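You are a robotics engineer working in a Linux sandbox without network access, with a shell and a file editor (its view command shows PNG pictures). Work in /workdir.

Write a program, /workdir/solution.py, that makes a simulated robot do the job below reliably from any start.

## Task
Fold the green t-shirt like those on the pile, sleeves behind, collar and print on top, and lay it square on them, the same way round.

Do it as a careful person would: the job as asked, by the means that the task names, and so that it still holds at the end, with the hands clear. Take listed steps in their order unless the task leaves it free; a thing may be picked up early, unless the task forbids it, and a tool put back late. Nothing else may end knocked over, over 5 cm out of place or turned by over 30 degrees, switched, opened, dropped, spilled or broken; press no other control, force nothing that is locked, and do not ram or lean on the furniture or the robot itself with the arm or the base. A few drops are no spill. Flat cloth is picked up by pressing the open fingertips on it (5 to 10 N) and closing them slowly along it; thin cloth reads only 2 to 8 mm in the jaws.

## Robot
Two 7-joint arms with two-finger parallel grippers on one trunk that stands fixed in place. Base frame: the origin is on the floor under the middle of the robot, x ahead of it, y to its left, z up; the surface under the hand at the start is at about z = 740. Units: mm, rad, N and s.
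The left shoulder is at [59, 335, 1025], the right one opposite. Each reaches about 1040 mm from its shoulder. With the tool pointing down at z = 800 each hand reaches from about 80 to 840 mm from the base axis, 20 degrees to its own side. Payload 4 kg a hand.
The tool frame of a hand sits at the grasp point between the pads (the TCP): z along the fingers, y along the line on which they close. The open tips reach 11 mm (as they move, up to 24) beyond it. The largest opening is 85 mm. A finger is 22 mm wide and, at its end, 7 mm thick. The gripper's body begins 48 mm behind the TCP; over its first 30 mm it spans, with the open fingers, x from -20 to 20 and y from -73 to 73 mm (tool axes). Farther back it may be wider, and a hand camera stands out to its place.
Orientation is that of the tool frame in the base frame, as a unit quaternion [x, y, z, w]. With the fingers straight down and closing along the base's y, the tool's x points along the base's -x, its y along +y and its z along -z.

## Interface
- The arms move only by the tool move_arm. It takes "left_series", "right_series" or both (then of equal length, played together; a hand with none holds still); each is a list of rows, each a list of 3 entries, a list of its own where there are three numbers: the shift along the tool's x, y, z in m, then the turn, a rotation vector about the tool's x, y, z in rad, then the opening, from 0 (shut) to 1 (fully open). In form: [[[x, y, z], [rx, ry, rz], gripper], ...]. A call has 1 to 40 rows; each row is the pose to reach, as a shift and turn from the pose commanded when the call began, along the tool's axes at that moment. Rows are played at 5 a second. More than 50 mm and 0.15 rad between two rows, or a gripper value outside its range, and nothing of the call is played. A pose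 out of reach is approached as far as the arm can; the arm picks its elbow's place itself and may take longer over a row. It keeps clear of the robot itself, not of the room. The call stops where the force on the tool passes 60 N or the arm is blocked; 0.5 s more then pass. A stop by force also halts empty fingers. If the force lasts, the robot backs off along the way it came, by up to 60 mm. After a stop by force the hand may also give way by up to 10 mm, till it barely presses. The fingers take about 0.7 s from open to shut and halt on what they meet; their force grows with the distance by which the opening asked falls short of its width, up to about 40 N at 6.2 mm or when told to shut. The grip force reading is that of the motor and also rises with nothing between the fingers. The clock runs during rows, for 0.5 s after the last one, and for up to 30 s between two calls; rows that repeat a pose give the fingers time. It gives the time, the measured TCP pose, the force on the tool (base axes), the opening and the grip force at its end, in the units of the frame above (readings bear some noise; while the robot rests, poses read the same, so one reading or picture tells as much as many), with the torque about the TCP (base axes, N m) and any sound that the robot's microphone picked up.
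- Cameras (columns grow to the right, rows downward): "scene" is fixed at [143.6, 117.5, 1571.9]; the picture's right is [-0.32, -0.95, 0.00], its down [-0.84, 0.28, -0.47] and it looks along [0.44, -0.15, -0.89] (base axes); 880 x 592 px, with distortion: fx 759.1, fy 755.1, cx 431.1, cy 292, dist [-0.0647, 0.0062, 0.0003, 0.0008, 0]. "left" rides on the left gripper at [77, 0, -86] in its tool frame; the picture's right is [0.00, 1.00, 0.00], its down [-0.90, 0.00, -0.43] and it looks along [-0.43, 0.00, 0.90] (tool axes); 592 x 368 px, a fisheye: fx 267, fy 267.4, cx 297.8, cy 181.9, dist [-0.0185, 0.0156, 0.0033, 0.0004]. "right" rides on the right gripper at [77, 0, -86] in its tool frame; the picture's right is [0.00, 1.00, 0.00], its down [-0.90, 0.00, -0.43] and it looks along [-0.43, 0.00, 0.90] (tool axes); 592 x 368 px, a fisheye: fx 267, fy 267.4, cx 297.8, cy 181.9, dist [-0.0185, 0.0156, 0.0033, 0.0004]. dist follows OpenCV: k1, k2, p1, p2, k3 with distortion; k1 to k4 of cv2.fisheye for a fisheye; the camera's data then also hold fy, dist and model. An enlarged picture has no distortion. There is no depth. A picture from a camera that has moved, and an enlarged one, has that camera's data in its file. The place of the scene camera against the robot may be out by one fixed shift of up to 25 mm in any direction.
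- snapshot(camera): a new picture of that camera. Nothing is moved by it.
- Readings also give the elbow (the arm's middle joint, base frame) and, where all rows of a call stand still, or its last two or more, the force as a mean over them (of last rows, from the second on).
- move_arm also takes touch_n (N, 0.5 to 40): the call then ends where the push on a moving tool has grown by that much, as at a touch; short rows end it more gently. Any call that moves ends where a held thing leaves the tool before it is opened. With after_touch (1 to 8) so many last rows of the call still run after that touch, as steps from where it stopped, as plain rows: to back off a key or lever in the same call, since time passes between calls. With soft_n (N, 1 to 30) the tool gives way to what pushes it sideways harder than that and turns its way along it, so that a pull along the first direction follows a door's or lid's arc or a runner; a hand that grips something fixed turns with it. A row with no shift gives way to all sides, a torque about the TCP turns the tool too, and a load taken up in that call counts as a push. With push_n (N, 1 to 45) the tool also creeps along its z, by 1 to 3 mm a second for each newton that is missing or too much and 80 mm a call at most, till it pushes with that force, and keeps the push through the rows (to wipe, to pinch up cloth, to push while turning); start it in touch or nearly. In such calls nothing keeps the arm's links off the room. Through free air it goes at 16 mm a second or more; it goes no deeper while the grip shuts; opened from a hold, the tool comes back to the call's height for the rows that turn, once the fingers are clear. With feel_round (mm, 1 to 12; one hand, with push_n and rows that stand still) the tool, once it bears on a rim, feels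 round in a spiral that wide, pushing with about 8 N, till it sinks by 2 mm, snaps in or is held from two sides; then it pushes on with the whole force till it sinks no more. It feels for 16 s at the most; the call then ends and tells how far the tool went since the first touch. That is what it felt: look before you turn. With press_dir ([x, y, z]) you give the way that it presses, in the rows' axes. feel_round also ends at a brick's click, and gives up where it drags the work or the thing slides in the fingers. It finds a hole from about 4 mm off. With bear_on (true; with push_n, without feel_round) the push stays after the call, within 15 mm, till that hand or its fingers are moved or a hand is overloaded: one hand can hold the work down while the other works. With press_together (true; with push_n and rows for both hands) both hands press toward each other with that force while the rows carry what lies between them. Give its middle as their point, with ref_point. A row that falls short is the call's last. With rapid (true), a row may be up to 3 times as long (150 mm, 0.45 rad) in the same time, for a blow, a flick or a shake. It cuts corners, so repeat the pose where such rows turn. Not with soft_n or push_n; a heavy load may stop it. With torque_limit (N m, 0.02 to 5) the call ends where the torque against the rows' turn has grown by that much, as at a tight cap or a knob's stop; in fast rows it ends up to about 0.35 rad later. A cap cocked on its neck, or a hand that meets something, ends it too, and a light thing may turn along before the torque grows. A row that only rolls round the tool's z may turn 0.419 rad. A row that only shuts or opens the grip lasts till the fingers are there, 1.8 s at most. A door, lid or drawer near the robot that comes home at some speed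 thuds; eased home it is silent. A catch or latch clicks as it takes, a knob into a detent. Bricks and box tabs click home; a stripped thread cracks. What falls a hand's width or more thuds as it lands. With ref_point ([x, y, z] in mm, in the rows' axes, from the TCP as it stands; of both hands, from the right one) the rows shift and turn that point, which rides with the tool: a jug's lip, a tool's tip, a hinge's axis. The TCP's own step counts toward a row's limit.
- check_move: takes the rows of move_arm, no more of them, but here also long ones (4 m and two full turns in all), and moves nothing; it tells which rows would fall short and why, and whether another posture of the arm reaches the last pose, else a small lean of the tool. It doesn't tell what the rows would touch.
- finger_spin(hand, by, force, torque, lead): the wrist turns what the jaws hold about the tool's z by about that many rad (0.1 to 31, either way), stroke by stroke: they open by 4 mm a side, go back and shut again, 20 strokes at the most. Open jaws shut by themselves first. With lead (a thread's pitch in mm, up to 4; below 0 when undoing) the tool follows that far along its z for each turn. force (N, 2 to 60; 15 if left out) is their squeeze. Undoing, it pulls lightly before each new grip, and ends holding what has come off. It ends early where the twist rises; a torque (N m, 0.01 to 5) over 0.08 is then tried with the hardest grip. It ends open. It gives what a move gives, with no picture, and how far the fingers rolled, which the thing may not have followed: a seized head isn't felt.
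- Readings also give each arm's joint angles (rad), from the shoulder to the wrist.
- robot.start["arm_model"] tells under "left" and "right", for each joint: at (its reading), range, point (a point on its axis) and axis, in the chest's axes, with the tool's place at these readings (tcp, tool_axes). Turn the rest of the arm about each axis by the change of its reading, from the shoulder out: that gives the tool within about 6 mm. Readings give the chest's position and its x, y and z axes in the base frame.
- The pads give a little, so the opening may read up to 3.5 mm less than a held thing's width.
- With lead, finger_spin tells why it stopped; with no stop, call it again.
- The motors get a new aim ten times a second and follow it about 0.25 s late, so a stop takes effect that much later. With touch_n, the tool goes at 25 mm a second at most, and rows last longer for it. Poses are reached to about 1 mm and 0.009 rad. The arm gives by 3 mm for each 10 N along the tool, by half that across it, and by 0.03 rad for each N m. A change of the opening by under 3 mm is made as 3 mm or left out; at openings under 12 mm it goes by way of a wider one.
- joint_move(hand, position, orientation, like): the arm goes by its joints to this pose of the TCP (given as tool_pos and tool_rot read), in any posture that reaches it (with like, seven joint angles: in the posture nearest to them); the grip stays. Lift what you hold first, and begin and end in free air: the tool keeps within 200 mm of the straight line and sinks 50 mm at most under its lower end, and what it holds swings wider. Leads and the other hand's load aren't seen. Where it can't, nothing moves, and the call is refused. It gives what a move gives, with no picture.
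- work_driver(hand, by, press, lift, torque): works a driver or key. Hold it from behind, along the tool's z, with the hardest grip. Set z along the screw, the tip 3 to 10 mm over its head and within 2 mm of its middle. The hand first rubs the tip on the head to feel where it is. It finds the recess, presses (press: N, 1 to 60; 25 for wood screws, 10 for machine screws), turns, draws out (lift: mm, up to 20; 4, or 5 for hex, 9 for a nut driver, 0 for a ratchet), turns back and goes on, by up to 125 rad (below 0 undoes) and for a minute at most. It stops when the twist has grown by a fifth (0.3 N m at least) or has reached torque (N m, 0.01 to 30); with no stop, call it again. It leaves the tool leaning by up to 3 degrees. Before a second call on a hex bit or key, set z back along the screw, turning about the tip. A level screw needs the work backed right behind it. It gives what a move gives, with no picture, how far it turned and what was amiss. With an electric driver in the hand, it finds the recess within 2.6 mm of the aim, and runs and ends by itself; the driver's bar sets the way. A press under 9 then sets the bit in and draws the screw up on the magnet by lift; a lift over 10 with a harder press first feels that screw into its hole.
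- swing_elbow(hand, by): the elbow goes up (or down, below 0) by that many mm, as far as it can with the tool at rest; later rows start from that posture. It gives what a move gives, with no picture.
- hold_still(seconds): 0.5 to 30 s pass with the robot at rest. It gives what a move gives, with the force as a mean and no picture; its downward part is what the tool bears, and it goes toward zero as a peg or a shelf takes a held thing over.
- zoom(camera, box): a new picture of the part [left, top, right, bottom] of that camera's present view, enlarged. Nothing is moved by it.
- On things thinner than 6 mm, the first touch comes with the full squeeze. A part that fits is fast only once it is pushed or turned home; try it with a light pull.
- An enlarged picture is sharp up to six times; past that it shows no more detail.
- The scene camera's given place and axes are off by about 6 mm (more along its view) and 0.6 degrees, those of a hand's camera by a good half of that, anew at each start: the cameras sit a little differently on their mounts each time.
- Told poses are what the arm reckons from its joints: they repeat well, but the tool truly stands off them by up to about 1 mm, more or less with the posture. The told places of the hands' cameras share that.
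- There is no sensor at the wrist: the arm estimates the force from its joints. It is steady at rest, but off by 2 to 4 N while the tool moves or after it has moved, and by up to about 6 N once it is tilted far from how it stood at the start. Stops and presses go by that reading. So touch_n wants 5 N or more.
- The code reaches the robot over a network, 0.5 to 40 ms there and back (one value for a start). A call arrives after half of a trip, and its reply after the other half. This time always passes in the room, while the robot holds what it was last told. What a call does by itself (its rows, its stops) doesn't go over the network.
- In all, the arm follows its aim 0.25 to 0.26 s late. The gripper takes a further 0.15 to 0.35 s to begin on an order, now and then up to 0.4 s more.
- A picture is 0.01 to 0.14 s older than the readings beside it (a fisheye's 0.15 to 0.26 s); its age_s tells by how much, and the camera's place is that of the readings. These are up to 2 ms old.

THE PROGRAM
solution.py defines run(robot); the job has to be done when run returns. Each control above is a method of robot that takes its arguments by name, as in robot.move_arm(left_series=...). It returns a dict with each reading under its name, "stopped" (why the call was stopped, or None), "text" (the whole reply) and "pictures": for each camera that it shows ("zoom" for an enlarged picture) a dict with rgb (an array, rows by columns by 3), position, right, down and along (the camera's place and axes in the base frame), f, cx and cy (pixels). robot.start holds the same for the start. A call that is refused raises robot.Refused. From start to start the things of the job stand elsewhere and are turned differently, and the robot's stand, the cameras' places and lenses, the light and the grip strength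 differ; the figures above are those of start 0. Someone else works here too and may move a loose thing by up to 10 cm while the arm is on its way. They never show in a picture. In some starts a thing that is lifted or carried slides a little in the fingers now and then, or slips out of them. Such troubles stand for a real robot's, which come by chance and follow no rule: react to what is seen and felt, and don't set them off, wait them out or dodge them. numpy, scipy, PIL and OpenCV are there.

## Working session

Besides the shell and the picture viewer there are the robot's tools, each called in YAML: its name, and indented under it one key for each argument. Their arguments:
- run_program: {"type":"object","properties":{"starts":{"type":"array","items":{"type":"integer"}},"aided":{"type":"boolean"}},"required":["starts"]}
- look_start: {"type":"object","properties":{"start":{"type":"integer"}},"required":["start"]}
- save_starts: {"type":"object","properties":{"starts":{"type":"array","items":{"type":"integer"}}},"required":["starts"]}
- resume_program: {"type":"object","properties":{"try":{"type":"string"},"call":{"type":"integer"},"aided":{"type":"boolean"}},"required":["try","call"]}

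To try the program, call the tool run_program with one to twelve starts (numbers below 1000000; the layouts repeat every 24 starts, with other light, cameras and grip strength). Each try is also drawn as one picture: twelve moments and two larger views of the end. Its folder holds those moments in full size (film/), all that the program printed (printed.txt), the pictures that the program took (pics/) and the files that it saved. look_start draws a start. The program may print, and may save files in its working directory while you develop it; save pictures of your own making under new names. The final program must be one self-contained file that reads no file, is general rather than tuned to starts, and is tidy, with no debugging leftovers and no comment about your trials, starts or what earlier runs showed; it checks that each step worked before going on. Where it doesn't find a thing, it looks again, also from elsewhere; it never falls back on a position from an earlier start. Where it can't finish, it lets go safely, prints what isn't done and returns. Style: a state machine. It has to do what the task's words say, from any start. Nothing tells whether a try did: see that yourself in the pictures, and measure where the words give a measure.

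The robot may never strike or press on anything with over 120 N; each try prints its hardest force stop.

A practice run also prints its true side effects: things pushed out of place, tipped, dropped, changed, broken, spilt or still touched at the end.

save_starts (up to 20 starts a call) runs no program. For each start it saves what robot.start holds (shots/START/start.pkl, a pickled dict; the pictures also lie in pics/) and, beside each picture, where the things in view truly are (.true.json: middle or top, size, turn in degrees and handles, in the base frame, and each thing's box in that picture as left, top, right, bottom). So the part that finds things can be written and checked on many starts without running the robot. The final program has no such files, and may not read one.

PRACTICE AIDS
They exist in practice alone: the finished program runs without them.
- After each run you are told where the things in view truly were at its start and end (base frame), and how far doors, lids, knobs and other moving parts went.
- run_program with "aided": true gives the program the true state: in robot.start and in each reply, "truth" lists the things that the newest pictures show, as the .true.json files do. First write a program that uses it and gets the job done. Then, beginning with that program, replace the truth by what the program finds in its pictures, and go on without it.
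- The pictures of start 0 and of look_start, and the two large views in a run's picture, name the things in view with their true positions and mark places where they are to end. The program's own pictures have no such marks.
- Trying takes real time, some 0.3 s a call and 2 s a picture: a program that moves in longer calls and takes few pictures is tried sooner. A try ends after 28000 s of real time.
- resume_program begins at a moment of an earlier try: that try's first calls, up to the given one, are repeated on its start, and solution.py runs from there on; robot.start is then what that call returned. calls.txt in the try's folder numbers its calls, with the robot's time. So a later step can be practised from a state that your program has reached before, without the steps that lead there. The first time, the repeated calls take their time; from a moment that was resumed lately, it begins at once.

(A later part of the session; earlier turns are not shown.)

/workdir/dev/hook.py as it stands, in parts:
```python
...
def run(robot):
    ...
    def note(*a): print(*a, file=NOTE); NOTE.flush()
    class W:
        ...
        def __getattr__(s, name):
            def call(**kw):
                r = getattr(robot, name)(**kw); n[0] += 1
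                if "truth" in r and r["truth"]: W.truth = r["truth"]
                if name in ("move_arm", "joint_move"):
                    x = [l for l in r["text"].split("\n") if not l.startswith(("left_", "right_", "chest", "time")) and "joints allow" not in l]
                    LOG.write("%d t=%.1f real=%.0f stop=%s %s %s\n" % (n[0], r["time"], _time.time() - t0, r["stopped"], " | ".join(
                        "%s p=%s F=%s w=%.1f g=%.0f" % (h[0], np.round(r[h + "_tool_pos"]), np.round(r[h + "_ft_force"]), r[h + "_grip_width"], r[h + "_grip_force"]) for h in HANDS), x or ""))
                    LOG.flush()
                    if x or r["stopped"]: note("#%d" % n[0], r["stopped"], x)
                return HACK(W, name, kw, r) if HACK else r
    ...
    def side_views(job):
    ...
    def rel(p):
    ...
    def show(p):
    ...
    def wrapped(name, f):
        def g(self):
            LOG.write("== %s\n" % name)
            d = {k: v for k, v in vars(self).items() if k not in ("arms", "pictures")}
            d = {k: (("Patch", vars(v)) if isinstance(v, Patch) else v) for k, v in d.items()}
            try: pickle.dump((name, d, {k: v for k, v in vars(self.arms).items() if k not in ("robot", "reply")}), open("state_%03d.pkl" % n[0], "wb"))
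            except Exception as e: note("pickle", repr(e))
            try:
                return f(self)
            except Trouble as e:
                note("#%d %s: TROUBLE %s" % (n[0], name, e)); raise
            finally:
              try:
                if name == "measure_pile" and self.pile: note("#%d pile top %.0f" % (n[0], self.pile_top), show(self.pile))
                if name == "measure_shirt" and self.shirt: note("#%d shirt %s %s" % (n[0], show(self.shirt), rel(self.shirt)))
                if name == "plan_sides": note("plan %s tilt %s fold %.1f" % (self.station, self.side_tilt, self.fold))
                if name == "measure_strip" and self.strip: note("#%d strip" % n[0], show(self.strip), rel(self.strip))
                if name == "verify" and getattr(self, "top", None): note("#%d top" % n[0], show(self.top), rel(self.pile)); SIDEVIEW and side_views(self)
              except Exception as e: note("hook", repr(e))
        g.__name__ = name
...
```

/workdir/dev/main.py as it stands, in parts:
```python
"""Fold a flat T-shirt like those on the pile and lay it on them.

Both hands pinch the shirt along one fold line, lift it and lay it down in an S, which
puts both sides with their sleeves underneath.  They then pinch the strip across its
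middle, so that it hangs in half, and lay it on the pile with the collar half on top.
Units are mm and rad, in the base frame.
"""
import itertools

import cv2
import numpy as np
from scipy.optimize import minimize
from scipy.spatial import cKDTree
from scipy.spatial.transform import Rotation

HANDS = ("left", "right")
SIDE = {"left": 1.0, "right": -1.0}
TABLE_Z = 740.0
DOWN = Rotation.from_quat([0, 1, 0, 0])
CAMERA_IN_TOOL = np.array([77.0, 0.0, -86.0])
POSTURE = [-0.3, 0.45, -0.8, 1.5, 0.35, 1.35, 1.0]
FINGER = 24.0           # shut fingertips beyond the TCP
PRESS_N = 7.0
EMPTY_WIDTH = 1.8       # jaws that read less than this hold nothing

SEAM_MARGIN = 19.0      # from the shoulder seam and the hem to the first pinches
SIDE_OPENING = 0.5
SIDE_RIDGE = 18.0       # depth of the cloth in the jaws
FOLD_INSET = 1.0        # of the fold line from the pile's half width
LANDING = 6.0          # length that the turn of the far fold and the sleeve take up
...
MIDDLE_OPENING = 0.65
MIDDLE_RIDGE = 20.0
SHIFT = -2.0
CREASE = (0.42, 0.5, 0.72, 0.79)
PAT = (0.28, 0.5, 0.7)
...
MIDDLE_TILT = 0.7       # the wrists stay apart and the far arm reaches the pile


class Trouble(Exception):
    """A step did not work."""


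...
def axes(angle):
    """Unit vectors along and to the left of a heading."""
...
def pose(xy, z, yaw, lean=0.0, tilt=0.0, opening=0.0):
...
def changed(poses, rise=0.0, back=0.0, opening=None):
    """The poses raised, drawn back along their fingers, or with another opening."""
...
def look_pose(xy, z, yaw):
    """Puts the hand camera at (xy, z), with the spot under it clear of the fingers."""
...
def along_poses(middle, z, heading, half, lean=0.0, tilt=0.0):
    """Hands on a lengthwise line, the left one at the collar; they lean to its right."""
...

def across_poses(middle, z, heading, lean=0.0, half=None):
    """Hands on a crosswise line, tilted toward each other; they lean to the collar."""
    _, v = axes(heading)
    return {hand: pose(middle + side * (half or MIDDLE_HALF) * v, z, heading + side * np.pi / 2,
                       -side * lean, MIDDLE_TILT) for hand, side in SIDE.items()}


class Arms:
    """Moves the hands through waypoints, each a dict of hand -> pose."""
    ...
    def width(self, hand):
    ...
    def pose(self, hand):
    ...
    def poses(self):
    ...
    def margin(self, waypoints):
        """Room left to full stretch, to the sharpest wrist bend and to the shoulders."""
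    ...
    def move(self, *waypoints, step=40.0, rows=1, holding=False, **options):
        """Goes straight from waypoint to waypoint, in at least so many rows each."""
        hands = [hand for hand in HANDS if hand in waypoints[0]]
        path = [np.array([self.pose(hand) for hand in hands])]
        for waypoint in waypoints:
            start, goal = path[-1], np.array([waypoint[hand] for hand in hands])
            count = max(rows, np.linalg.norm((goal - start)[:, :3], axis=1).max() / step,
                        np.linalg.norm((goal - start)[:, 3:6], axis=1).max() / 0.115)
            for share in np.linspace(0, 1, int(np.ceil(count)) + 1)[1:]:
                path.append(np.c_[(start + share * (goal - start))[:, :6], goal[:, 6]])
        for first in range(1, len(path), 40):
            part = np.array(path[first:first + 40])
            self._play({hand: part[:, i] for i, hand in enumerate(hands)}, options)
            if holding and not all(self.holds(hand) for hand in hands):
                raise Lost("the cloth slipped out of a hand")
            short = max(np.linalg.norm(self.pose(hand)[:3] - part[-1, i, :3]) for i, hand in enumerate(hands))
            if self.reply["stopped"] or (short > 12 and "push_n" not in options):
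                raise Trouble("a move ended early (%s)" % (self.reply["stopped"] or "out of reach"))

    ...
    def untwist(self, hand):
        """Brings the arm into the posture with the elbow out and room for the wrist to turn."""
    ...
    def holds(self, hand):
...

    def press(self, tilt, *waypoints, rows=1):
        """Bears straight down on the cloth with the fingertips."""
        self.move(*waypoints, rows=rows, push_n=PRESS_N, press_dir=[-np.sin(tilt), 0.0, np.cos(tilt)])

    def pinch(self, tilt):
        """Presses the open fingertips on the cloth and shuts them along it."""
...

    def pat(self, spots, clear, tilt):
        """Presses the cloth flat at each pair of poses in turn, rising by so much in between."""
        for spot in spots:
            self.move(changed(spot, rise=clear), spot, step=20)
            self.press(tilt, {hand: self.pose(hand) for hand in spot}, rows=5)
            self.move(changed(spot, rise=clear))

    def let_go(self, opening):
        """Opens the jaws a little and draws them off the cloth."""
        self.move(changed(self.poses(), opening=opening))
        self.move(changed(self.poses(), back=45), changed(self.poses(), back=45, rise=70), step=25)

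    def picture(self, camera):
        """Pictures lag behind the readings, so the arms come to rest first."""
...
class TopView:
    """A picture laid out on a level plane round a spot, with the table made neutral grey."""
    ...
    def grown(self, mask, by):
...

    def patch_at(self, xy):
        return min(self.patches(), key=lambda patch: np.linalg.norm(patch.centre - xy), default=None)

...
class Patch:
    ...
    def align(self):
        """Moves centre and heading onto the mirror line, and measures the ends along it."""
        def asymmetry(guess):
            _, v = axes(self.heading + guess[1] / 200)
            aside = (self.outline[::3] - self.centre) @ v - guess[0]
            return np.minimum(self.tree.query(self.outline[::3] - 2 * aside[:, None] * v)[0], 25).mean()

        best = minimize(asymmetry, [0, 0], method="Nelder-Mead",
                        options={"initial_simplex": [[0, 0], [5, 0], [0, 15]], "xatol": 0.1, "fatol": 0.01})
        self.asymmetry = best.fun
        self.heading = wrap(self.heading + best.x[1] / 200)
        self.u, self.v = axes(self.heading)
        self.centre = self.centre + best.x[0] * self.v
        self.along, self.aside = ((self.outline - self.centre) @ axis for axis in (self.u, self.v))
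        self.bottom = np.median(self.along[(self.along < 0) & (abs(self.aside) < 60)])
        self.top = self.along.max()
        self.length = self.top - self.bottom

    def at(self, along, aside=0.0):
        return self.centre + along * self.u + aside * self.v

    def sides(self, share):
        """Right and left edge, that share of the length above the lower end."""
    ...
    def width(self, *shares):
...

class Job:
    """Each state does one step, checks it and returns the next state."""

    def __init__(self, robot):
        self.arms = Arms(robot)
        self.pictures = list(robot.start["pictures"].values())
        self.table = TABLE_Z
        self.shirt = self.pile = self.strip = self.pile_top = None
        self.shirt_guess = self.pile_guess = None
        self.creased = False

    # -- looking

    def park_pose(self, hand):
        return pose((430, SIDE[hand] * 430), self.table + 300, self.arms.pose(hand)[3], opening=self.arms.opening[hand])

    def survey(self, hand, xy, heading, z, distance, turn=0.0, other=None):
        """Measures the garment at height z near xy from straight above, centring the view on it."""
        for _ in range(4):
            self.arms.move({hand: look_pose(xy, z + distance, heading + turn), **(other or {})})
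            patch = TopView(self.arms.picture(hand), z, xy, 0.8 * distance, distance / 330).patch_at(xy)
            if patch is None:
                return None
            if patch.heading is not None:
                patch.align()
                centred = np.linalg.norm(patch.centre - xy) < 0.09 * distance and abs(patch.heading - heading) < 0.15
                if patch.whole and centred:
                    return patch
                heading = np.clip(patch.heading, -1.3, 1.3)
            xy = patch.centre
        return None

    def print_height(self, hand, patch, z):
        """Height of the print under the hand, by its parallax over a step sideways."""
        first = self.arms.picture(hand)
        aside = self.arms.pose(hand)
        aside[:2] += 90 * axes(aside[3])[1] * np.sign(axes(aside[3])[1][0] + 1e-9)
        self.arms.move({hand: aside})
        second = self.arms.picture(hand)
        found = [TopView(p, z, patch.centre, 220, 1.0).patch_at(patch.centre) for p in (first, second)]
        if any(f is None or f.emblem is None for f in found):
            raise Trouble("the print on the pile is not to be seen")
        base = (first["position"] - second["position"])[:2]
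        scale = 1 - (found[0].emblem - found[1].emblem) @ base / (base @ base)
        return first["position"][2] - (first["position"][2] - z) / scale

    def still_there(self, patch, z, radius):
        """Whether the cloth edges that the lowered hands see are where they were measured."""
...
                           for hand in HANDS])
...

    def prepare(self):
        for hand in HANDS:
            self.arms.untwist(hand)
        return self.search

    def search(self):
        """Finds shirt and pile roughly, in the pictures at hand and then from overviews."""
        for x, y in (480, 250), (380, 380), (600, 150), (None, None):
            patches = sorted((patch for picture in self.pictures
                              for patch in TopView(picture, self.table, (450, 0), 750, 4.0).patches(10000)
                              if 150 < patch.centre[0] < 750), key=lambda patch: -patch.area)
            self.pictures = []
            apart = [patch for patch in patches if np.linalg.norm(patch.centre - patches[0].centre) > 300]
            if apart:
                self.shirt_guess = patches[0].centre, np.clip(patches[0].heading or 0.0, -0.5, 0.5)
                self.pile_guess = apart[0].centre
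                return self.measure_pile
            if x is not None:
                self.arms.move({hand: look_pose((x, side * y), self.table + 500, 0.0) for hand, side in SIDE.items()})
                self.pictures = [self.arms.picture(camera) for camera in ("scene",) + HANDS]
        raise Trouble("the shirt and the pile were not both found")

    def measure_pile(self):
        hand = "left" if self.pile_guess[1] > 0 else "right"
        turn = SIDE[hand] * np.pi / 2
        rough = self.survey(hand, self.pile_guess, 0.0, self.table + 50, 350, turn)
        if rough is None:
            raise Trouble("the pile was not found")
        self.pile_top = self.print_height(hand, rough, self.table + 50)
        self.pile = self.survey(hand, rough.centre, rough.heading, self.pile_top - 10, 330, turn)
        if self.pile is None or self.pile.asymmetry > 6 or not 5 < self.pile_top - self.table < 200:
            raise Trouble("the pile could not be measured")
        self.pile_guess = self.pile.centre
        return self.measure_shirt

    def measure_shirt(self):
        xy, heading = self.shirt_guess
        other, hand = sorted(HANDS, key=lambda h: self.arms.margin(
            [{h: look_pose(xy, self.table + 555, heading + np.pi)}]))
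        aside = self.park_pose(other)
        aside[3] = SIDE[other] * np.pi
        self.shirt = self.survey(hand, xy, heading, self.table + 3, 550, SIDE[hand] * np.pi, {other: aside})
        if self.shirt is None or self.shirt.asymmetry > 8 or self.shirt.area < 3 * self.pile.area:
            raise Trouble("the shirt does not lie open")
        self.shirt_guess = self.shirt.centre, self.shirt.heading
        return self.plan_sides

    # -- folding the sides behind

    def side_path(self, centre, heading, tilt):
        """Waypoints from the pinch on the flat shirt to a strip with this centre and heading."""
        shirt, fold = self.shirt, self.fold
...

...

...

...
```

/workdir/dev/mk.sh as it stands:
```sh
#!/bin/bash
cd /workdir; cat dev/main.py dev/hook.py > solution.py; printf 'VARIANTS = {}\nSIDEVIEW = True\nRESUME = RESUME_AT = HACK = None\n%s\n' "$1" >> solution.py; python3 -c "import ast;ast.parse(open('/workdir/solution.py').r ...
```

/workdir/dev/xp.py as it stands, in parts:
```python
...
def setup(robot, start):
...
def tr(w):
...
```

View /workdir/pics/o.png

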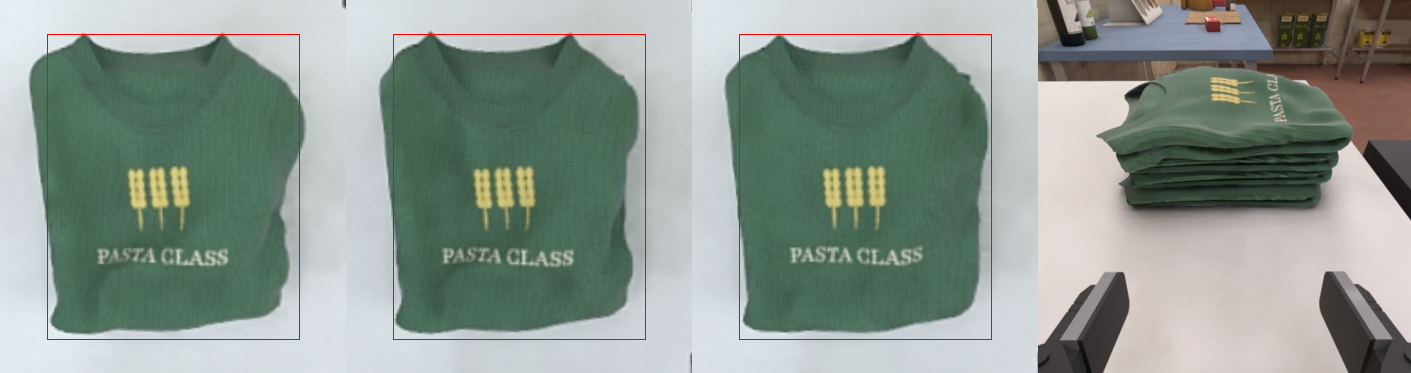

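```bash
cd /workdir; cat > dev/e9.py <<'E'
def run(robot):
    w, A = setup(robot, 3)
    c = np.array([371, -395.]); h = 0.02; u, v = axes(h)
    def top():
        A.move({"left": pose((430, 100), 1040, np.pi / 2, opening=1.0), "right": look_pose(c, 1140, -np.pi / 2)}); A.picture("right"); print(tr(w), [t["centre"] for t in w.truth if t["name"].startswith("folded")])
    def sp(a, b, z, dh=0.0): return changed(across_poses(c + a * u + b * v, z, h + dh, half=62), opening=1.0)
    for b0, b1, dh, up in ((0, -20, -0.06, 3), (-20, 0, 0.0, 6)):
        A.move(sp(10, b0, 960), sp(10, b0, 875), sp(10, b0, 830))
        A.press(MIDDLE_TILT, A.poses(), rows=5)
        z = np.mean([p[2] for p in A.poses().values()]) + up; print(z, A.reply["left_ft_force"], A.reply["right_ft_force"])
        A.move(sp(10, b0, z), sp(10, b1, z, dh), step=5); print(A.reply["left_ft_force"], A.reply["right_ft_force"])
        A.move(sp(10, b1, 880), sp(10, b1, 960)); top()
E
cat dev/main.py dev/xp.py dev/e9.py > solution.py
```

```text
(no output)
```

resume_program:
  try: "014_start3"
  call: 48
  aided: true

```text
start 3: the program ran to its end; ended at 110 s after 14 calls; force stops 0; side effects: none; picture: runs/018_start3/film.png
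truly, at the start (base frame, mm): green t-shirt middle [465.0, 83.0, 742.0], its own corners (two of the hem, then the upper outer ends) [[205.0, 201.0, 742.0], [271.0, -126.0, 742.0], [627.0, -141.0, 743.0], [528.0, 353.0, 743.0]], the middle of its top edge [664.0, 124.0, 742.0], 100% lying open; folded green t-shirt middle [371.0, -399.0, 792.0], turned -90.0 degrees; folded green t-shirt middle [377.0, -405.0, 771.0], turned -89.0 degrees; folded green t-shirt middle [380.0, -400.0, 750.0], turned -91.0 degrees
truly, at the end (base frame, mm): green t-shirt middle [365.0, -392.0, 816.0], its own corners (two of the hem, then the upper outer ends) [[473.0, -341.0, 804.0], [457.0, -407.0, 814.0], [403.0, -389.0, 819.0], [401.0, -447.0, 829.0]], the middle of its top edge [477.0, -391.0, 804.0], 28% lying open; folded green t-shirt middle [380.0, -400.0, 750.0], turned -91.0 degrees
826.8 [1.1, -2.0, 4.8] [-0.3, 0.3, 6.1]
[1.1, 0.3, 3.7] [0.4, 1.0, -1.3]
{'centre': [365.0, -400.0, 816.0], 'own_corners': [[474.0, -350.0, 805.0], [456.0, -411.0, 815.0], [403.0, -394.0, 820.0], [400.0, -456.0, 826.0]], 'neck': [477.0, -404.0, 804.0], 'top_z': 840.0} [[377.0, -405.0, 771.0], [380.0, -400.0, 750.0]]
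828.95 [0.4, -1.7, 5.8] [-0.3, 0.8, 0.8]
[0.6, -2.6, 2.5] [-1.4, -1.5, -0.4]
{'centre': [365.0, -392.0, 816.0], 'own_corners': [[473.0, -341.0, 804.0], [457.0, -407.0, 814.0], [403.0, -389.0, 819.0], [401.0, -447.0, 829.0]], 'neck': [477.0, -391.0, 804.0], 'top_z': 840.0} [[377.0, -405.0, 771.0], [380.0, -400.0, 750.0]]
```

```bash
cd /workdir; python3 dev/tops.py runs/018_start3 371 -399
```

```text
(no output)
```

View /workdir/pics/o.png

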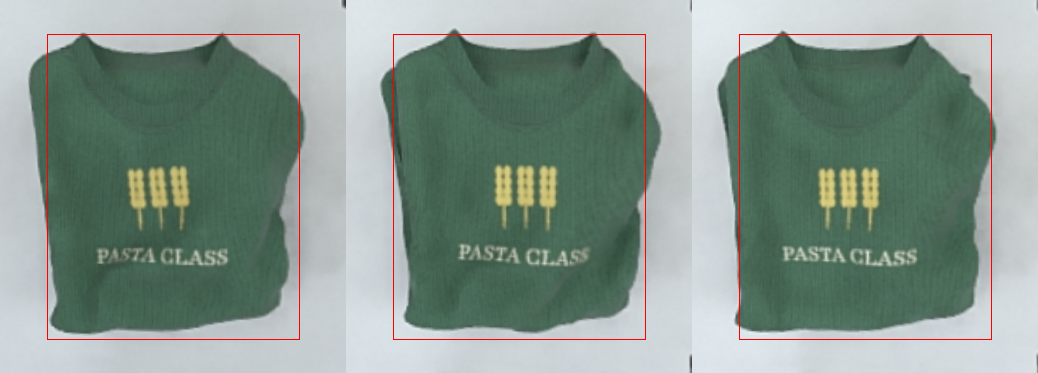

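```bash
cd /workdir; cp dev/main.py dev/main_v1.py; python3 - <<'E'
s=open('dev/main.py').read()
def rep(a,b):
    global s
    assert s.count(a)==1,(a,s.count(a))
    s=s.replace(a,b)
head='''"""Fold a flat T-shirt like those on the pile and lay it on them.

Both hands pinch the shirt along one fold line, lift it and lay it down in an S, which
puts both sides with their sleeves underneath.  They then pinch the strip across its
middle, so that it hangs in half, lay it on the pile with the collar half on top, and
tuck and pat it square.  Units are mm and rad, in the base frame.
"""
import collections
import copy
import itertools

import cv2
import numpy as np
from scipy.optimize import minimize
from scipy.spatial import cKDTree
from scipy.spatial.transform import Rotation

HANDS = ("left", "right")
SIDE = {"left": 1.0, "right": -1.0}
TABLE_Z = 740.0
DOWN = Rotation.from_quat([0, 1, 0, 0])
CAMERA_IN_TOOL = np.array([77.0, 0.0, -86.0])
POSTURE = [-0.3, 0.45, -0.8, 1.5, 0.35, 1.35, 1.0]      # elbow out, wrist free to turn
FINGER = 24.0           # shut fingertips beyond the TCP
PRESS_N = 7.0
EMPTY_WIDTH = 1.5       # jaws that read less than this hold nothing
MOST_VISITS = 5         # to any one state

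SEAM_MARGIN = 19.0      # from the shoulder seam and the hem to the first pinches
SIDE_OPENING = 0.5
SIDE_RIDGE = 18.0       # depth of the cloth in the jaws
LANDING = 12.0          # cloth that the bend of the far fold takes up
LEAD = 28.0             # the hands run ahead of the sleeve, so that it trails smoothly
MIDDLE_OPENING = 0.65
MIDDLE_RIDGE = 20.0
MIDDLE_HALF = 40.0      # inboard, so that the jaws also bear the flaps and sleeves
MIDDLE_TILT = 0.7       # the wrists stay apart and the far arm reaches the pile
TOLERANCE = 20.0        # of the finished edges and print against the pile's
DRAG = 0.0
TWIST = 0.0


'''
s=head+s[s.index("class Trouble"):]
rep("lean=0.0, half=None):","lean=0.0, half=None, opening=0.0):")
rep("-side * lean, MIDDLE_TILT) for","-side * lean, MIDDLE_TILT, opening) for")
a=s.index("    def pat(self, spots"); b=s.index("    def let_go")
s=s[:a]+'''    def feel_height(self, hand, xy):
        """Lowers the shut fingers at xy till they touch, and tells how high that is."""
        above = pose(xy, TABLE_Z + 200, self.pose(hand)[3])
        self.move({hand: above})
        self.move(changed({hand: above}, rise=-190), step=10, touch_n=PRESS_N)
        height = self.pose(hand)[2] - FINGER + 2
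        self.move({hand: above})
        return height

'''+s[b:]
rep('''            if self.reply["stopped"] or (short > 12 and "push_n" not in options):''','''            if "touch_n" not in options and (self.reply["stopped"] or (short > 12 and not options)):''')
rep('''    def patch_at(self, xy):''','''    def emblem(self, where):
        """Middle of the yellow print on green cloth within a mask, if it shows there."""
        red, green, blue = cv2.split(self.rgb)
        yellow = where & self.grown(self.grown(self.cloth, 20), -26) & (red - blue > 35) & (red > 0.9 * green)
        return self.xy[yellow].mean(axis=0) if yellow.sum() * self.cell ** 2 > 300 else None

    def patch_at(self, xy):''')
rep('''    def at(self, along, aside=0.0):''','''    def moved(self, emblem, heading):
        """A copy that lies with its print at this place and has this heading."""
        twin = copy.copy(self)
        twin.emblem, twin.heading, (twin.u, twin.v) = emblem, heading, axes(heading)
        twin.centre = emblem - self.place(self.emblem) @ [twin.u, twin.v]
        twin.outline = twin.centre + np.c_[self.along, self.aside] @ [twin.u, twin.v]
        twin.tree = cKDTree(twin.outline)
        return twin

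    def place(self, points):
        """How far points lie toward the collar and to the left of the centre."""
        return (points - self.centre) @ np.transpose([self.u, self.v])

    def at(self, along, aside=0.0):''')
rep("        self.along, self.aside = ((self.outline - self.centre) @ axis for axis in (self.u, self.v))\n","        self.along, self.aside = self.place(self.outline).T\n")
job='''class Job:
    """Each state does one step, checks it and returns the next state."""

    def __init__(self, robot):
        self.arms = Arms(robot)
        self.pictures = list(robot.start["pictures"].values())
        self.table = TABLE_Z
        self.near = self.far = None                 # the hand on the pile's side, and the other
        self.shirt_guess = self.pile_guess = None
        self.shirt = self.strip = self.pile = self.top = None
        self.pile_top = None
        self.fold = None                            # from the shirt's mirror line to the side folds
        self.station = self.side_tilt = None        # where and how the strip is laid
        self.middle = self.drop = None              # where it is pinched, and how far it then hangs
        self.squarings = 0

    # -- looking

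    def park_pose(self, hand, y, yaw=np.pi / 2):
        return pose((430, y), self.table + 300, SIDE[hand] * yaw, opening=1.0)

    def survey(self, hand, xy, heading, z, distance, turn, other):
        """Measures the garment at height z near xy from straight above, centring the view on it."""
        for _ in range(4):
            self.arms.move({hand: look_pose(xy, z + distance, heading + SIDE[hand] * turn), **other})
            patch = TopView(self.arms.picture(hand), z, xy, 0.85 * distance, distance / 330).patch_at(xy)
            if patch is None:
                return None
            if patch.heading is not None:
                patch.align()
                centred = np.linalg.norm(patch.centre - xy) < 0.09 * distance and abs(patch.heading - heading) < 0.15
                if patch.whole and centred:
                    return patch
                heading = np.clip(patch.heading, -1.3, 1.3)
            xy = patch.centre
        return None

    def survey_folded(self, xy, heading, z, other):
        """Strip and pile get the same view, so that the camera's own error cancels between them."""
        return self.survey(self.near, xy, heading, z, 345, np.pi / 2, other)

    def still_there(self, patch, z, radius):
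        """Whether the cloth edges that the lowered hands see are where they were measured."""
        edges = np.vstack([TopView(self.arms.picture(hand), z, self.arms.pose(hand), radius, 1.5).edges()
                           for hand in HANDS])
        return len(edges) > 30 and np.percentile(patch.tree.query(edges)[0], 80) < 7 + radius / 35

    def prepare(self):
        for hand in HANDS:
            self.arms.untwist(hand)
        return self.search

    def search(self):
        """Finds shirt and pile roughly, in the pictures at hand and then from overviews."""
        for x, y in (480, 250), (380, 380), (600, 150), (None, None):
            patches = sorted((patch for picture in self.pictures
                              for patch in TopView(picture, self.table, (450, 0), 750, 4.0).patches(10000)
                              if 150 < patch.centre[0] < 750), key=lambda patch: -patch.area)
            self.pictures = []
            apart = [patch for patch in patches if np.linalg.norm(patch.centre - patches[0].centre) > 300]
            if apart:
                self.shirt_guess = patches[0].centre, np.clip(patches[0].heading or 0.0, -0.5, 0.5)
                self.pile_guess = apart[0].centre
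                return self.measure_pile
            if x is not None:
                self.arms.move({hand: look_pose((x, side * y), self.table + 500, 0.0) for hand, side in SIDE.items()})
                self.pictures = [self.arms.picture(camera) for camera in ("scene",) + HANDS]
        raise Trouble("the shirt and the pile were not both found")

    def measure_pile(self):
        self.near, self.far = HANDS if self.pile_guess[1] > 0 else HANDS[::-1]
        rough = self.survey_folded(self.pile_guess, 0.0, self.table + 50, {})
        if rough is None:
            return self.search
        self.pile_top = self.arms.feel_height(self.near, rough.centre)
        self.pile = self.survey_folded(rough.centre, rough.heading, self.pile_top - 14, {})
        if self.pile is None or self.pile.asymmetry > 6 or self.pile_top < self.table + 10:
            return self.search
        self.fold = self.pile.width(0.3, 0.5, 0.7) / 2 - 2
        return self.measure_shirt

    def measure_shirt(self):
        xy, heading = self.shirt_guess
        other, hand = sorted(HANDS, key=lambda h: self.arms.margin(
            [{h: look_pose(xy, self.table + 555, heading + np.pi)}]))
        aside = {other: self.park_pose(other, SIDE[other] * 430, np.pi)}
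        shirt = self.survey(hand, xy, heading, self.table + 3, 550, np.pi, aside)
        if shirt is None:
            return self.search
        if shirt.asymmetry > 8 or shirt.area < 3 * self.pile.area:
            raise Trouble("the shirt does not lie open")
        self.shirt, self.shirt_guess, self.strip = shirt, (shirt.centre, shirt.heading), None
        return self.plan_sides

    # -- folding the sides behind

    def side_path(self, centre, heading, tilt):
        """Waypoints from the pinch on the left fold line to a strip with this centre and heading."""
        shirt, fold = self.shirt, self.fold
        shoulder = shirt.along[(abs(abs(shirt.aside) - fold) < 3) & (shirt.along > 0)].mean()
        half = (shoulder - shirt.bottom) / 2 - SEAM_MARGIN
        start = shirt.at((shoulder + shirt.bottom) / 2, fold - (8 if self.strip else 0))
        hanging = fold + np.ptp(shirt.aside) / 2 - SIDE_RIDGE
        body = 2 * fold - SIDE_RIDGE + LANDING / 2
        touch = SIDE_RIDGE + 2 * body - hanging
        floor = self.table + FINGER
        _, v = axes(heading)

        def lay(inward, height, lean):
            """The fingertips this far inside the strip's left edge and above the table."""
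            spot = centre + (fold - inward + FINGER * np.sin(lean)) * v
            return along_poses(spot, self.table + height + FINGER * np.cos(lean), heading, half + 1.5, lean, tilt)

        over = centre + (fold - touch + 8) * v
        lift = [along_poses(start, floor, shirt.heading, half, 0.0, tilt),
                along_poses(start - 20 * shirt.v, floor + 100, shirt.heading, half + 1.5, 0.1, tilt)]
        for share in 0.25, 0.6, 1.0:
            lift.append(along_poses((1 - share) * (start - 50 * shirt.v) + share * over,
                                    floor + 140 + share * (hanging - 120),
                                    shirt.heading + share * (heading - shirt.heading), half + 1.5, 0.25, tilt))
        down = [lay(touch - 5, hanging + 10, 0.25), lay(touch + 40 + LEAD, hanging - 40, 0.25),
                lay(SIDE_RIDGE + body + 4, body - 4, 0.25), lay(SIDE_RIDGE + 0.53 * body, 0.58 * body, 0.35),
                lay(SIDE_RIDGE + 35, 34, 0.55), lay(SIDE_RIDGE, 17, 0.6)]
        return lift, down

    def plan_sides(self):
        """Chooses where the strip is to lie, so that both arms have room for every step."""
        nearest = min(self.shirt.outline[:, 0].min(), self.pile.outline[:, 0].min())
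        plans = []
        for tilt in 0.0, 0.25, 0.5:
            for x, y, heading in itertools.product(range(460, 601, 20), range(-60, 181, 30), (0.6, 0.75, 0.9)):
                centre, (u, v) = np.array([x, y], float), axes(heading)
                corners = np.array([centre + a * self.shirt.length / 2 * u + b * self.fold * v
                                    for a in (-1, 1) for b in (-1, 1)])
                if corners[:, 0].min() < nearest + 10 or self.pile.tree.query(corners)[0].min() < 90:
                    continue
                lift, down = self.side_path(centre, heading, tilt)
                middle = across_poses(centre, self.table + FINGER, heading)
                later = self.arms.margin(lift[2:] + down + [middle])
                plans.append((min(later, self.arms.margin(lift[:2]) + 40), later, x, y, heading, tilt))
            if plans and max(plans)[0] > 45:
                break
        if not plans or max(plans)[0] < 10:
            raise Trouble("the shirt is out of reach")
        *_, x, y, heading, self.side_tilt = max(plans)
        self.station = np.array([x, y], float), heading
        return self.pinch_side

    def pinch_side(self):
        """Takes the left fold line at shoulder and hem, on the open shirt or on a poor strip."""
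        lift, _ = self.side_path(*self.station, self.side_tilt)
        spots = changed(lift[0], opening=SIDE_OPENING)
        self.arms.move(changed(spots, rise=110), changed(spots, rise=12 if self.strip else 7))
        if self.still_there(self.strip or self.shirt, self.table + (11 if self.strip else 4), 130):
            self.arms.pinch(0.0)
            if self.arms.both_hold():
                self.table = self.arms.pose("right")[2] - FINGER - 2
                return self.fold_sides
        self.arms.let_go(SIDE_OPENING)
        return self.measure_strip if self.strip else self.measure_shirt

    def fold_sides(self):
        lift, down = self.side_path(*self.station, self.side_tilt)
        self.arms.move(*lift[1:], lift[-1], step=28, holding=True)
        self.arms.move(*down, step=20, holding=True)
        self.arms.let_go(0.25)
        self.shirt_guess = self.station
        return self.measure_strip

    def measure_strip(self):
        xy, heading = self.shirt_guess
        aside = across_poses(xy, self.table + 220, heading, half=260, opening=MIDDLE_OPENING)[self.far]
        aside[5] = 0.3
        self.arms.move(changed(self.arms.poses(), rise=60))
        self.strip = strip = self.survey_folded(xy, heading, self.table + 9, {self.far: aside})
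        if strip is None:
            return self.measure_shirt
        self.shirt_guess = strip.centre, strip.heading
        widths = np.array([strip.width(share) for share in (0.1, 0.3, 0.5, 0.7)])
        if abs(widths - 2 * self.fold).max() < 16 and abs(strip.place(strip.emblem)[1]) < 12 and strip.asymmetry < 6:
            return self.pinch_middle
        self.shirt = self.shirt.moved(strip.emblem, strip.heading)
        return self.plan_sides

    # -- folding in half onto the pile

    def pinch_middle(self):
        strip = self.strip
        along = strip.bottom + self.shirt.length / 2 - 9
        self.middle = strip.at(along, strip.sides(0.48).mean())
        self.drop = self.shirt.length / 2 + 9 - MIDDLE_RIDGE
        spots = across_poses(self.middle, self.table + FINGER, strip.heading, opening=MIDDLE_OPENING)
        self.arms.move(changed(spots, rise=90, back=60), changed(spots, rise=50), changed(spots, rise=12))
        if self.still_there(strip, self.table + 11, 260):
            self.arms.pinch(MIDDLE_TILT)
            if self.arms.both_hold():
                return self.carry
        self.arms.let_go(MIDDLE_OPENING)
        return self.measure_strip

    def hang_poses(self, xy, heading, lean):
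        """The hands high enough for the halved strip to clear the pile."""
        return twisted(across_poses(xy, self.pile_top + self.drop + 46, heading, lean), TWIST)

    def carry(self):
        pile, heading = self.pile, self.strip.heading
        self.arms.move(across_poses(self.middle, self.table + 140, heading),
                       self.hang_poses(self.middle, heading, 0.2), step=25, holding=True)
        self.arms.move(self.hang_poses((self.middle + pile.at(pile.top)) / 2, (heading + pile.heading) / 2, 0.35),
                       step=32, holding=True)
        return self.aim

    def aim(self):
        """Hangs the strip over the pile's collar edge and looks whether the pile is still there."""
        pile = self.pile
        for along in pile.top + DRAG, pile.bottom + 50:
            over = self.hang_poses(pile.at(along), pile.heading, 0.5)
            self.arms.move(over, over, step=32, holding=True)
            views = [TopView(self.arms.picture(hand), self.pile_top - 3, pile.centre, 190, 1.2) for hand in HANDS]
            unhidden = abs(pile.place(views[0].xy)[..., 0] - along) > 50
            found = [emblem for emblem in (view.emblem(unhidden) for view in views) if emblem is not None]
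            if found:
                self.seen = np.array(found) - pile.emblem
                emblem = np.mean(found, axis=0)
                if along > 0 and np.linalg.norm(emblem - pile.emblem) < 14:
                    return self.lay
                self.pile = pile.moved(emblem, pile.heading)
                return self.aim
        raise Trouble("the pile is no longer to be seen")

    def lay(self):
        """Lands the free ends at the collar edge and lowers the fold toward the opposite one."""
        pile = self.pile
        far, near = pile.top + DRAG, pile.bottom + MIDDLE_RIDGE - 4
        floor = self.pile_top + FINGER - 8
        self.arms.move(*(twisted(across_poses(pile.at(far + share * (near - far)), floor + height, pile.heading, lean), TWIST * min(1, 3 - 3 * share))
                         for share, height, lean in ((0, self.drop - 3, 0.5), (0.5, 0.54 * self.drop, 0.3),
                                                     (0.85, 53, 0.2), (1, 18, 0.2))), step=20, holding=True)
        self.arms.let_go(0.35)
        return self.inspect

    # -- squaring it on the pile

    def pile_poses(self, along, aside, height, half, opening=1.0):
        return across_poses(self.pile.at(along, aside), self.pile_top + height, self.pile.heading,
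                            half=half, opening=opening)

    def inspect(self):
        """Compares the top of the stack with the pile as it was."""
        pile = self.pile
        aside = {self.far: self.park_pose(self.far, pile.centre[1] + SIDE[self.far] * 480)}
        self.arms.move(aside)
        self.top = self.survey_folded(pile.centre, pile.heading, self.pile_top + 18, aside)
        if self.top is None:
            raise Trouble("the shirt does not lie on the pile with its print up")
        outline = pile.place(self.top.outline)
        edges = np.r_[outline.min(axis=0), outline.max(axis=0)] - [pile.along.min(), pile.aside.min(), pile.top, pile.aside.max()]
        off = pile.place(self.top.emblem) - pile.place(pile.emblem)
        self.seen = edges, off
        if self.squarings and abs(np.r_[edges, off]).max() < TOLERANCE and (abs(off[1]) < 12 or self.squarings > 1):
            return self.finish
        if self.squarings > 2 or abs(np.r_[edges, off]).max() > 3 * TOLERANCE:
            raise Trouble("the shirt lies on the pile, but not square on it")
        return self.centre_collar if abs(off[1]) > 7 or abs(off[0]) > 12 else self.tuck

    def centre_collar(self):
        """Slides the upper half under light fingertips till its print lies over the pile's."""
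        along, aside = self.pile.place(self.top.emblem)
        shift = np.clip(1.15 * (self.pile.place(self.pile.emblem) - [along, aside]), -30, 30)
        self.arms.move(*(self.pile_poses(along + 15, aside, height, 62) for height in (160, 72, 28)))
        self.arms.press(MIDDLE_TILT, self.arms.poses(), rows=5)
        height = self.arms.pose(self.near)[2] + 3 - self.pile_top
        slid = self.pile_poses(along + 15 + shift[0], aside + shift[1], height, 62)
        self.arms.move(self.pile_poses(along + 15, aside, height, 62), slid, step=5)
        self.arms.move(changed(slid, rise=70))
        return self.tuck

    def tuck(self):
        """Pushes the side folds in from both sides, just above the pile."""
        half = self.fold + 4
        self.arms.move(self.pile_poses(70, 0, 110, half + 55, 0.5))
        for share in 0.8, 0.45:
            along = self.pile.bottom + share * self.pile.length
            outside = self.pile_poses(along, 0, 26, half + 45, 0.5)
            inside = self.pile_poses(along, 0, 26, half, 0.5)
            self.arms.move(outside)
            self.arms.move(inside, inside, changed(outside, rise=5), step=10)
        self.arms.move(changed(outside, rise=70))
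        return self.pat

    def pat(self):
        """Presses the side folds flat."""
        for share in 0.28, 0.5, 0.7:
            spots = self.pile_poses(self.pile.bottom + share * self.pile.length, 0, 28, self.fold - 16)
            self.arms.move(changed(spots, rise=44), spots, step=20)
            self.arms.press(MIDDLE_TILT, self.arms.poses(), rows=5)
            self.arms.move(changed(spots, rise=44))
        self.arms.move(changed(spots, rise=100))
        self.squarings += 1
        return self.inspect

    # -- ending

    def finish(self):
        print("The shirt is folded and lies square on the pile.")
        return None

    def set_down(self):
        """Lowers whatever the hands still hold onto the free table and lets go."""
        poses = self.arms.poses()
        middle = np.mean(list(poses.values()), axis=0)
        if middle[2] > self.table + 180:
            for p in poses.values():
                p[:2] += self.station[0] - middle[:2]
        self.arms.move(poses, changed(poses, rise=self.table + 45 - middle[2]), step=25)
        self.shirt_guess = np.mean(list(poses.values()), axis=0)[:2], self.shirt_guess[1]
        self.arms.let_go(SIDE_OPENING)
        return self.measure_shirt

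    def give_up(self):
        """Leaves the hands empty and clear, as far as they can still move."""
        with contextlib.suppress(Trouble):
            if any(self.arms.holds(hand) for hand in HANDS):
                self.set_down()
        for hand in HANDS:
            with contextlib.suppress(Trouble):
                here = {hand: self.arms.pose(hand)}
                self.arms.move(changed(here, opening=1.0))
                self.arms.move(changed(here, rise=max(0.0, self.table + 250 - here[hand][2]), opening=1.0))


def twisted(poses, by):
    return {hand: p + [0, 0, 0, 0, 0, by, 0] for hand, p in poses.items()}


def run(robot):
    job = Job(robot)
    state, visits = job.prepare, collections.Counter()
    try:
        while state:
            visits[state] += 1
            if visits[state] > MOST_VISITS:
                raise Trouble("the step '%s' keeps failing" % state.__name__.replace("_", " "))
            try:
                state = state()
            except Lost:
                state = job.set_down
    except Trouble as trouble:
        job.give_up()
        print("The job is not done: %s." % trouble)
'''
s=s[:s.index("class Job:")]+job
rep("import copy\n","import contextlib\nimport copy\n")
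rep('''    def press(self, tilt''','''    def both_hold(self):
        return all(self.holds(hand) for hand in HANDS)

    def press(self, tilt''')
rep("if holding and not all(self.holds(hand) for hand in hands):","if holding and not self.both_hold():")
open('dev/main.py','w').write(s)

h=open('dev/hook.py').read()
a=h.index('                if name == "verify"'); b=h.index("              except Exception as e: note(\"hook\"")
h=h[:a]+'''                if name == "aim": note("#%d aim" % n[0], np.round(self.seen).tolist())
                if name == "inspect" and self.top:
                    o = self.pile.place(self.top.outline); box = np.ptp(o, axis=0)
                    bands = [o[abs(o[:, 0] - a) < 8, 1] for a in (-75, -20, 30, 75)]
                    note("#%d top%d" % (n[0], self.squarings), ("edges=%s off=%s h=%.1f asym=%.1f fill=%.3f sides=%s" % (self.seen[0].round().astype(int).tolist(), self.seen[1].round().astype(int).tolist(), np.degrees(self.top.heading - self.pile.heading), self.top.asymmetry, self.top.area / box.prod(), [[int(b.min()), int(b.max())] for b in bands])).replace(", ", ","), rel(self.pile))
                if name == "finish" and SIDEVIEW: side_views(self)
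'''+h[b:]
h=h.replace('note("#%d pile top %.0f" % (n[0], self.pile_top), show(self.pile))','note("#%d pile top %.0f fill %.3f" % (n[0], self.pile_top, self.pile.area / np.ptp(self.pile.along) / np.ptp(self.pile.aside)), show(self.pile))')
h=h.replace('if x or r["stopped"]: note','if (x or r["stopped"]) and "touch_n" not in kw: note')
open('dev/hook.py','w').write(h)
E
dev/mk.sh 'VARIANTS={"1010":dict(DRAG=25),"1011":dict(DRAG=25),"1012":dict(TWIST=.15),"1013":dict(TWIST=.15)}'; python3 -m pyflakes dev/main.py 2>&1 | head
```

```text
python3.13: No module named pyflakes
```

run_program:
  starts: [1008,1009,1010,1011,1012,1013]
  aided: true

```text
start 1008: the program ran to its end; ended at 86 s after 61 calls; force stops 0; side effects: none; picture: runs/019_start1008/film.png
truly, at the start (base frame, mm): green t-shirt middle [532.0, -47.0, 742.0], its own corners (two of the hem, then the upper outer ends) [[297.0, 115.0, 742.0], [304.0, -218.0, 742.0], [652.0, -296.0, 742.0], [642.0, 208.0, 743.0]], the middle of its top edge [735.0, -42.0, 742.0], 100% lying open; folded green t-shirt middle [421.0, -449.0, 792.0], turned -90.0 degrees; folded green t-shirt middle [427.0, -455.0, 771.0], turned -89.0 degrees; folded green t-shirt middle [430.0, -450.0, 750.0], turned -91.0 degrees
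truly, at the end (base frame, mm): green t-shirt middle [532.0, -47.0, 742.0], its own corners (two of the hem, then the upper outer ends) [[297.0, 115.0, 742.0], [304.0, -218.0, 742.0], [652.0, -296.0, 742.0], [642.0, 208.0, 742.0]], the middle of its top edge [735.0, -42.0, 742.0], 100% lying open
The job is not done: the step 'measure shirt' keeps failing.

start 1009: the program ran to its end; ended at 124 s after 69 calls; force stops 0; side effects: none; picture: runs/019_start1009/film.png
truly, at the start (base frame, mm): green t-shirt middle [513.0, 56.0, 742.0], its own corners (two of the hem, then the upper outer ends) [[284.0, 226.0, 742.0], [279.0, -107.0, 742.0], [624.0, -198.0, 743.0], [632.0, 307.0, 743.0]], the middle of its top edge [716.0, 53.0, 742.0], 100% lying open; folded green t-shirt middle [371.0, -399.0, 792.0], turned -90.0 degrees; folded green t-shirt middle [377.0, -405.0, 771.0], turned -89.0 degrees; folded green t-shirt middle [380.0, -400.0, 750.0], turned -91.0 degrees
truly, at the end (base frame, mm): green t-shirt middle [367.0, -398.0, 815.0], its own corners (two of the hem, then the upper outer ends) [[476.0, -352.0, 808.0], [480.0, -431.0, 810.0], [411.0, -358.0, 814.0], [414.0, -443.0, 825.0]], the middle of its top edge [470.0, -401.0, 809.0], 26% lying open; folded green t-shirt middle [371.0, -399.0, 792.0], turned -90.0 degrees; folded green t-shirt middle [380.0, -400.0, 750.0], turned -91.0 degrees; folded green t-shirt middle [377.0, -405.0, 771.0], turned -89.0 degrees
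The shirt is folded and lies square on the pile.

start 1010: the program ran to its end; ended at 132 s after 76 calls; force stops 0; side effects: none; picture: runs/019_start1010/film.png
truly, at the start (base frame, mm): green t-shirt middle [544.0, 74.0, 742.0], its own corners (two of the hem, then the upper outer ends) [[297.0, 216.0, 742.0], [331.0, -116.0, 742.0], [684.0, -165.0, 743.0], [632.0, 337.0, 743.0]], the middle of its top edge [746.0, 95.0, 742.0], 100% lying open; folded green t-shirt middle [471.0, -399.0, 792.0], turned -90.0 degrees; folded green t-shirt middle [477.0, -405.0, 771.0], turned -89.0 degrees; folded green t-shirt middle [480.0, -400.0, 750.0], turned -91.0 degrees
truly, at the end (base frame, mm): green t-shirt middle [462.0, -395.0, 814.0], its own corners (two of the hem, then the upper outer ends) [[563.0, -346.0, 807.0], [564.0, -431.0, 810.0], [537.0, -390.0, 809.0], [511.0, -437.0, 821.0]], the middle of its top edge [573.0, -381.0, 805.0], 28% lying open; folded green t-shirt middle [471.0, -399.0, 792.0], turned -90.0 degrees; folded green t-shirt middle [477.0, -405.0, 771.0], turned -89.0 degrees; folded green t-shirt middle [480.0, -400.0, 750.0], turned -91.0 degrees
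The shirt is folded and lies square on the pile.

start 1011: the program ran to its end; ended at 127 s after 72 calls; force stops 0; side effects: none; picture: runs/019_start1011/film.png
truly, at the start (base frame, mm): green t-shirt middle [465.0, 83.0, 742.0], its own corners (two of the hem, then the upper outer ends) [[205.0, 201.0, 742.0], [271.0, -126.0, 742.0], [627.0, -141.0, 743.0], [528.0, 353.0, 743.0]], the middle of its top edge [664.0, 123.0, 742.0], 100% lying open; folded green t-shirt middle [371.0, -399.0, 792.0], turned -90.0 degrees; folded green t-shirt middle [377.0, -405.0, 771.0], turned -89.0 degrees; folded green t-shirt middle [380.0, -401.0, 750.0], turned -91.0 degrees
truly, at the end (base frame, mm): green t-shirt middle [361.0, -395.0, 815.0], its own corners (two of the hem, then the upper outer ends) [[466.0, -357.0, 809.0], [467.0, -415.0, 812.0], [412.0, -383.0, 809.0], [405.0, -446.0, 825.0]], the middle of its top edge [470.0, -392.0, 811.0], 26% lying open; folded green t-shirt middle [369.0, -399.0, 792.0], turned -90.0 degrees; folded green t-shirt middle [375.0, -405.0, 771.0], turned -89.0 degrees; folded green t-shirt middle [378.0, -401.0, 750.0], turned -91.0 degrees
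The shirt is folded and lies square on the pile.

start 1012: the program ran to its end; ended at 125 s after 72 calls; force stops 0; side effects: none; picture: runs/019_start1012/film.png
truly, at the start (base frame, mm): green t-shirt middle [516.0, 60.0, 742.0], its own corners (two of the hem, then the upper outer ends) [[295.0, 240.0, 742.0], [275.0, -92.0, 742.0], [615.0, -199.0, 743.0], [646.0, 305.0, 743.0]], the middle of its top edge [719.0, 48.0, 742.0], 100% lying open; folded green t-shirt middle [371.0, -399.0, 792.0], turned -90.0 degrees; folded green t-shirt middle [377.0, -405.0, 771.0], turned -89.0 degrees; folded green t-shirt middle [380.0, -400.0, 750.0], turned -91.0 degrees
truly, at the end (base frame, mm): green t-shirt middle [363.0, -391.0, 816.0], its own corners (two of the hem, then the upper outer ends) [[459.0, -349.0, 813.0], [429.0, -410.0, 820.0], [400.0, -376.0, 822.0], [426.0, -435.0, 828.0]], the middle of its top edge [475.0, -405.0, 804.0], 27% lying open; folded green t-shirt middle [371.0, -399.0, 792.0], turned -90.0 degrees; folded green t-shirt middle [380.0, -400.0, 750.0], turned -91.0 degrees; folded green t-shirt middle [377.0, -405.0, 771.0], turned -89.0 degrees
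The shirt is folded and lies square on the pile.

start 1013: the program ran to its end; ended at 200 s after 97 calls; force stops 0; side effects: none; picture: runs/019_start1013/film.png
truly, at the start (base frame, mm): green t-shirt middle [491.0, 34.0, 742.0], its own corners (two of the hem, then the upper outer ends) [[278.0, 224.0, 742.0], [243.0, -107.0, 742.0], [579.0, -229.0, 743.0], [632.0, 273.0, 743.0]], the middle of its top edge [693.0, 13.0, 742.0], 100% lying open; folded green t-shirt middle [371.0, -399.0, 792.0], turned -90.0 degrees; folded green t-shirt middle [377.0, -405.0, 771.0], turned -89.0 degrees; folded green t-shirt middle [380.0, -401.0, 750.0], turned -91.0 degrees
truly, at the end (base frame, mm): green t-shirt middle [363.0, -393.0, 817.0], its own corners (two of the hem, then the upper outer ends) [[476.0, -341.0, 804.0], [454.0, -409.0, 812.0], [424.0, -390.0, 823.0], [385.0, -446.0, 821.0]], the middle of its top edge [468.0, -399.0, 804.0], 26% lying open; folded green t-shirt middle [371.0, -399.0, 792.0], turned -90.0 degrees; folded green t-shirt middle [380.0, -401.0, 750.0], turned -91.0 degrees; folded green t-shirt middle [377.0, -405.0, 771.0], turned -89.0 degrees
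The shirt is folded and lies square on the pile.
```

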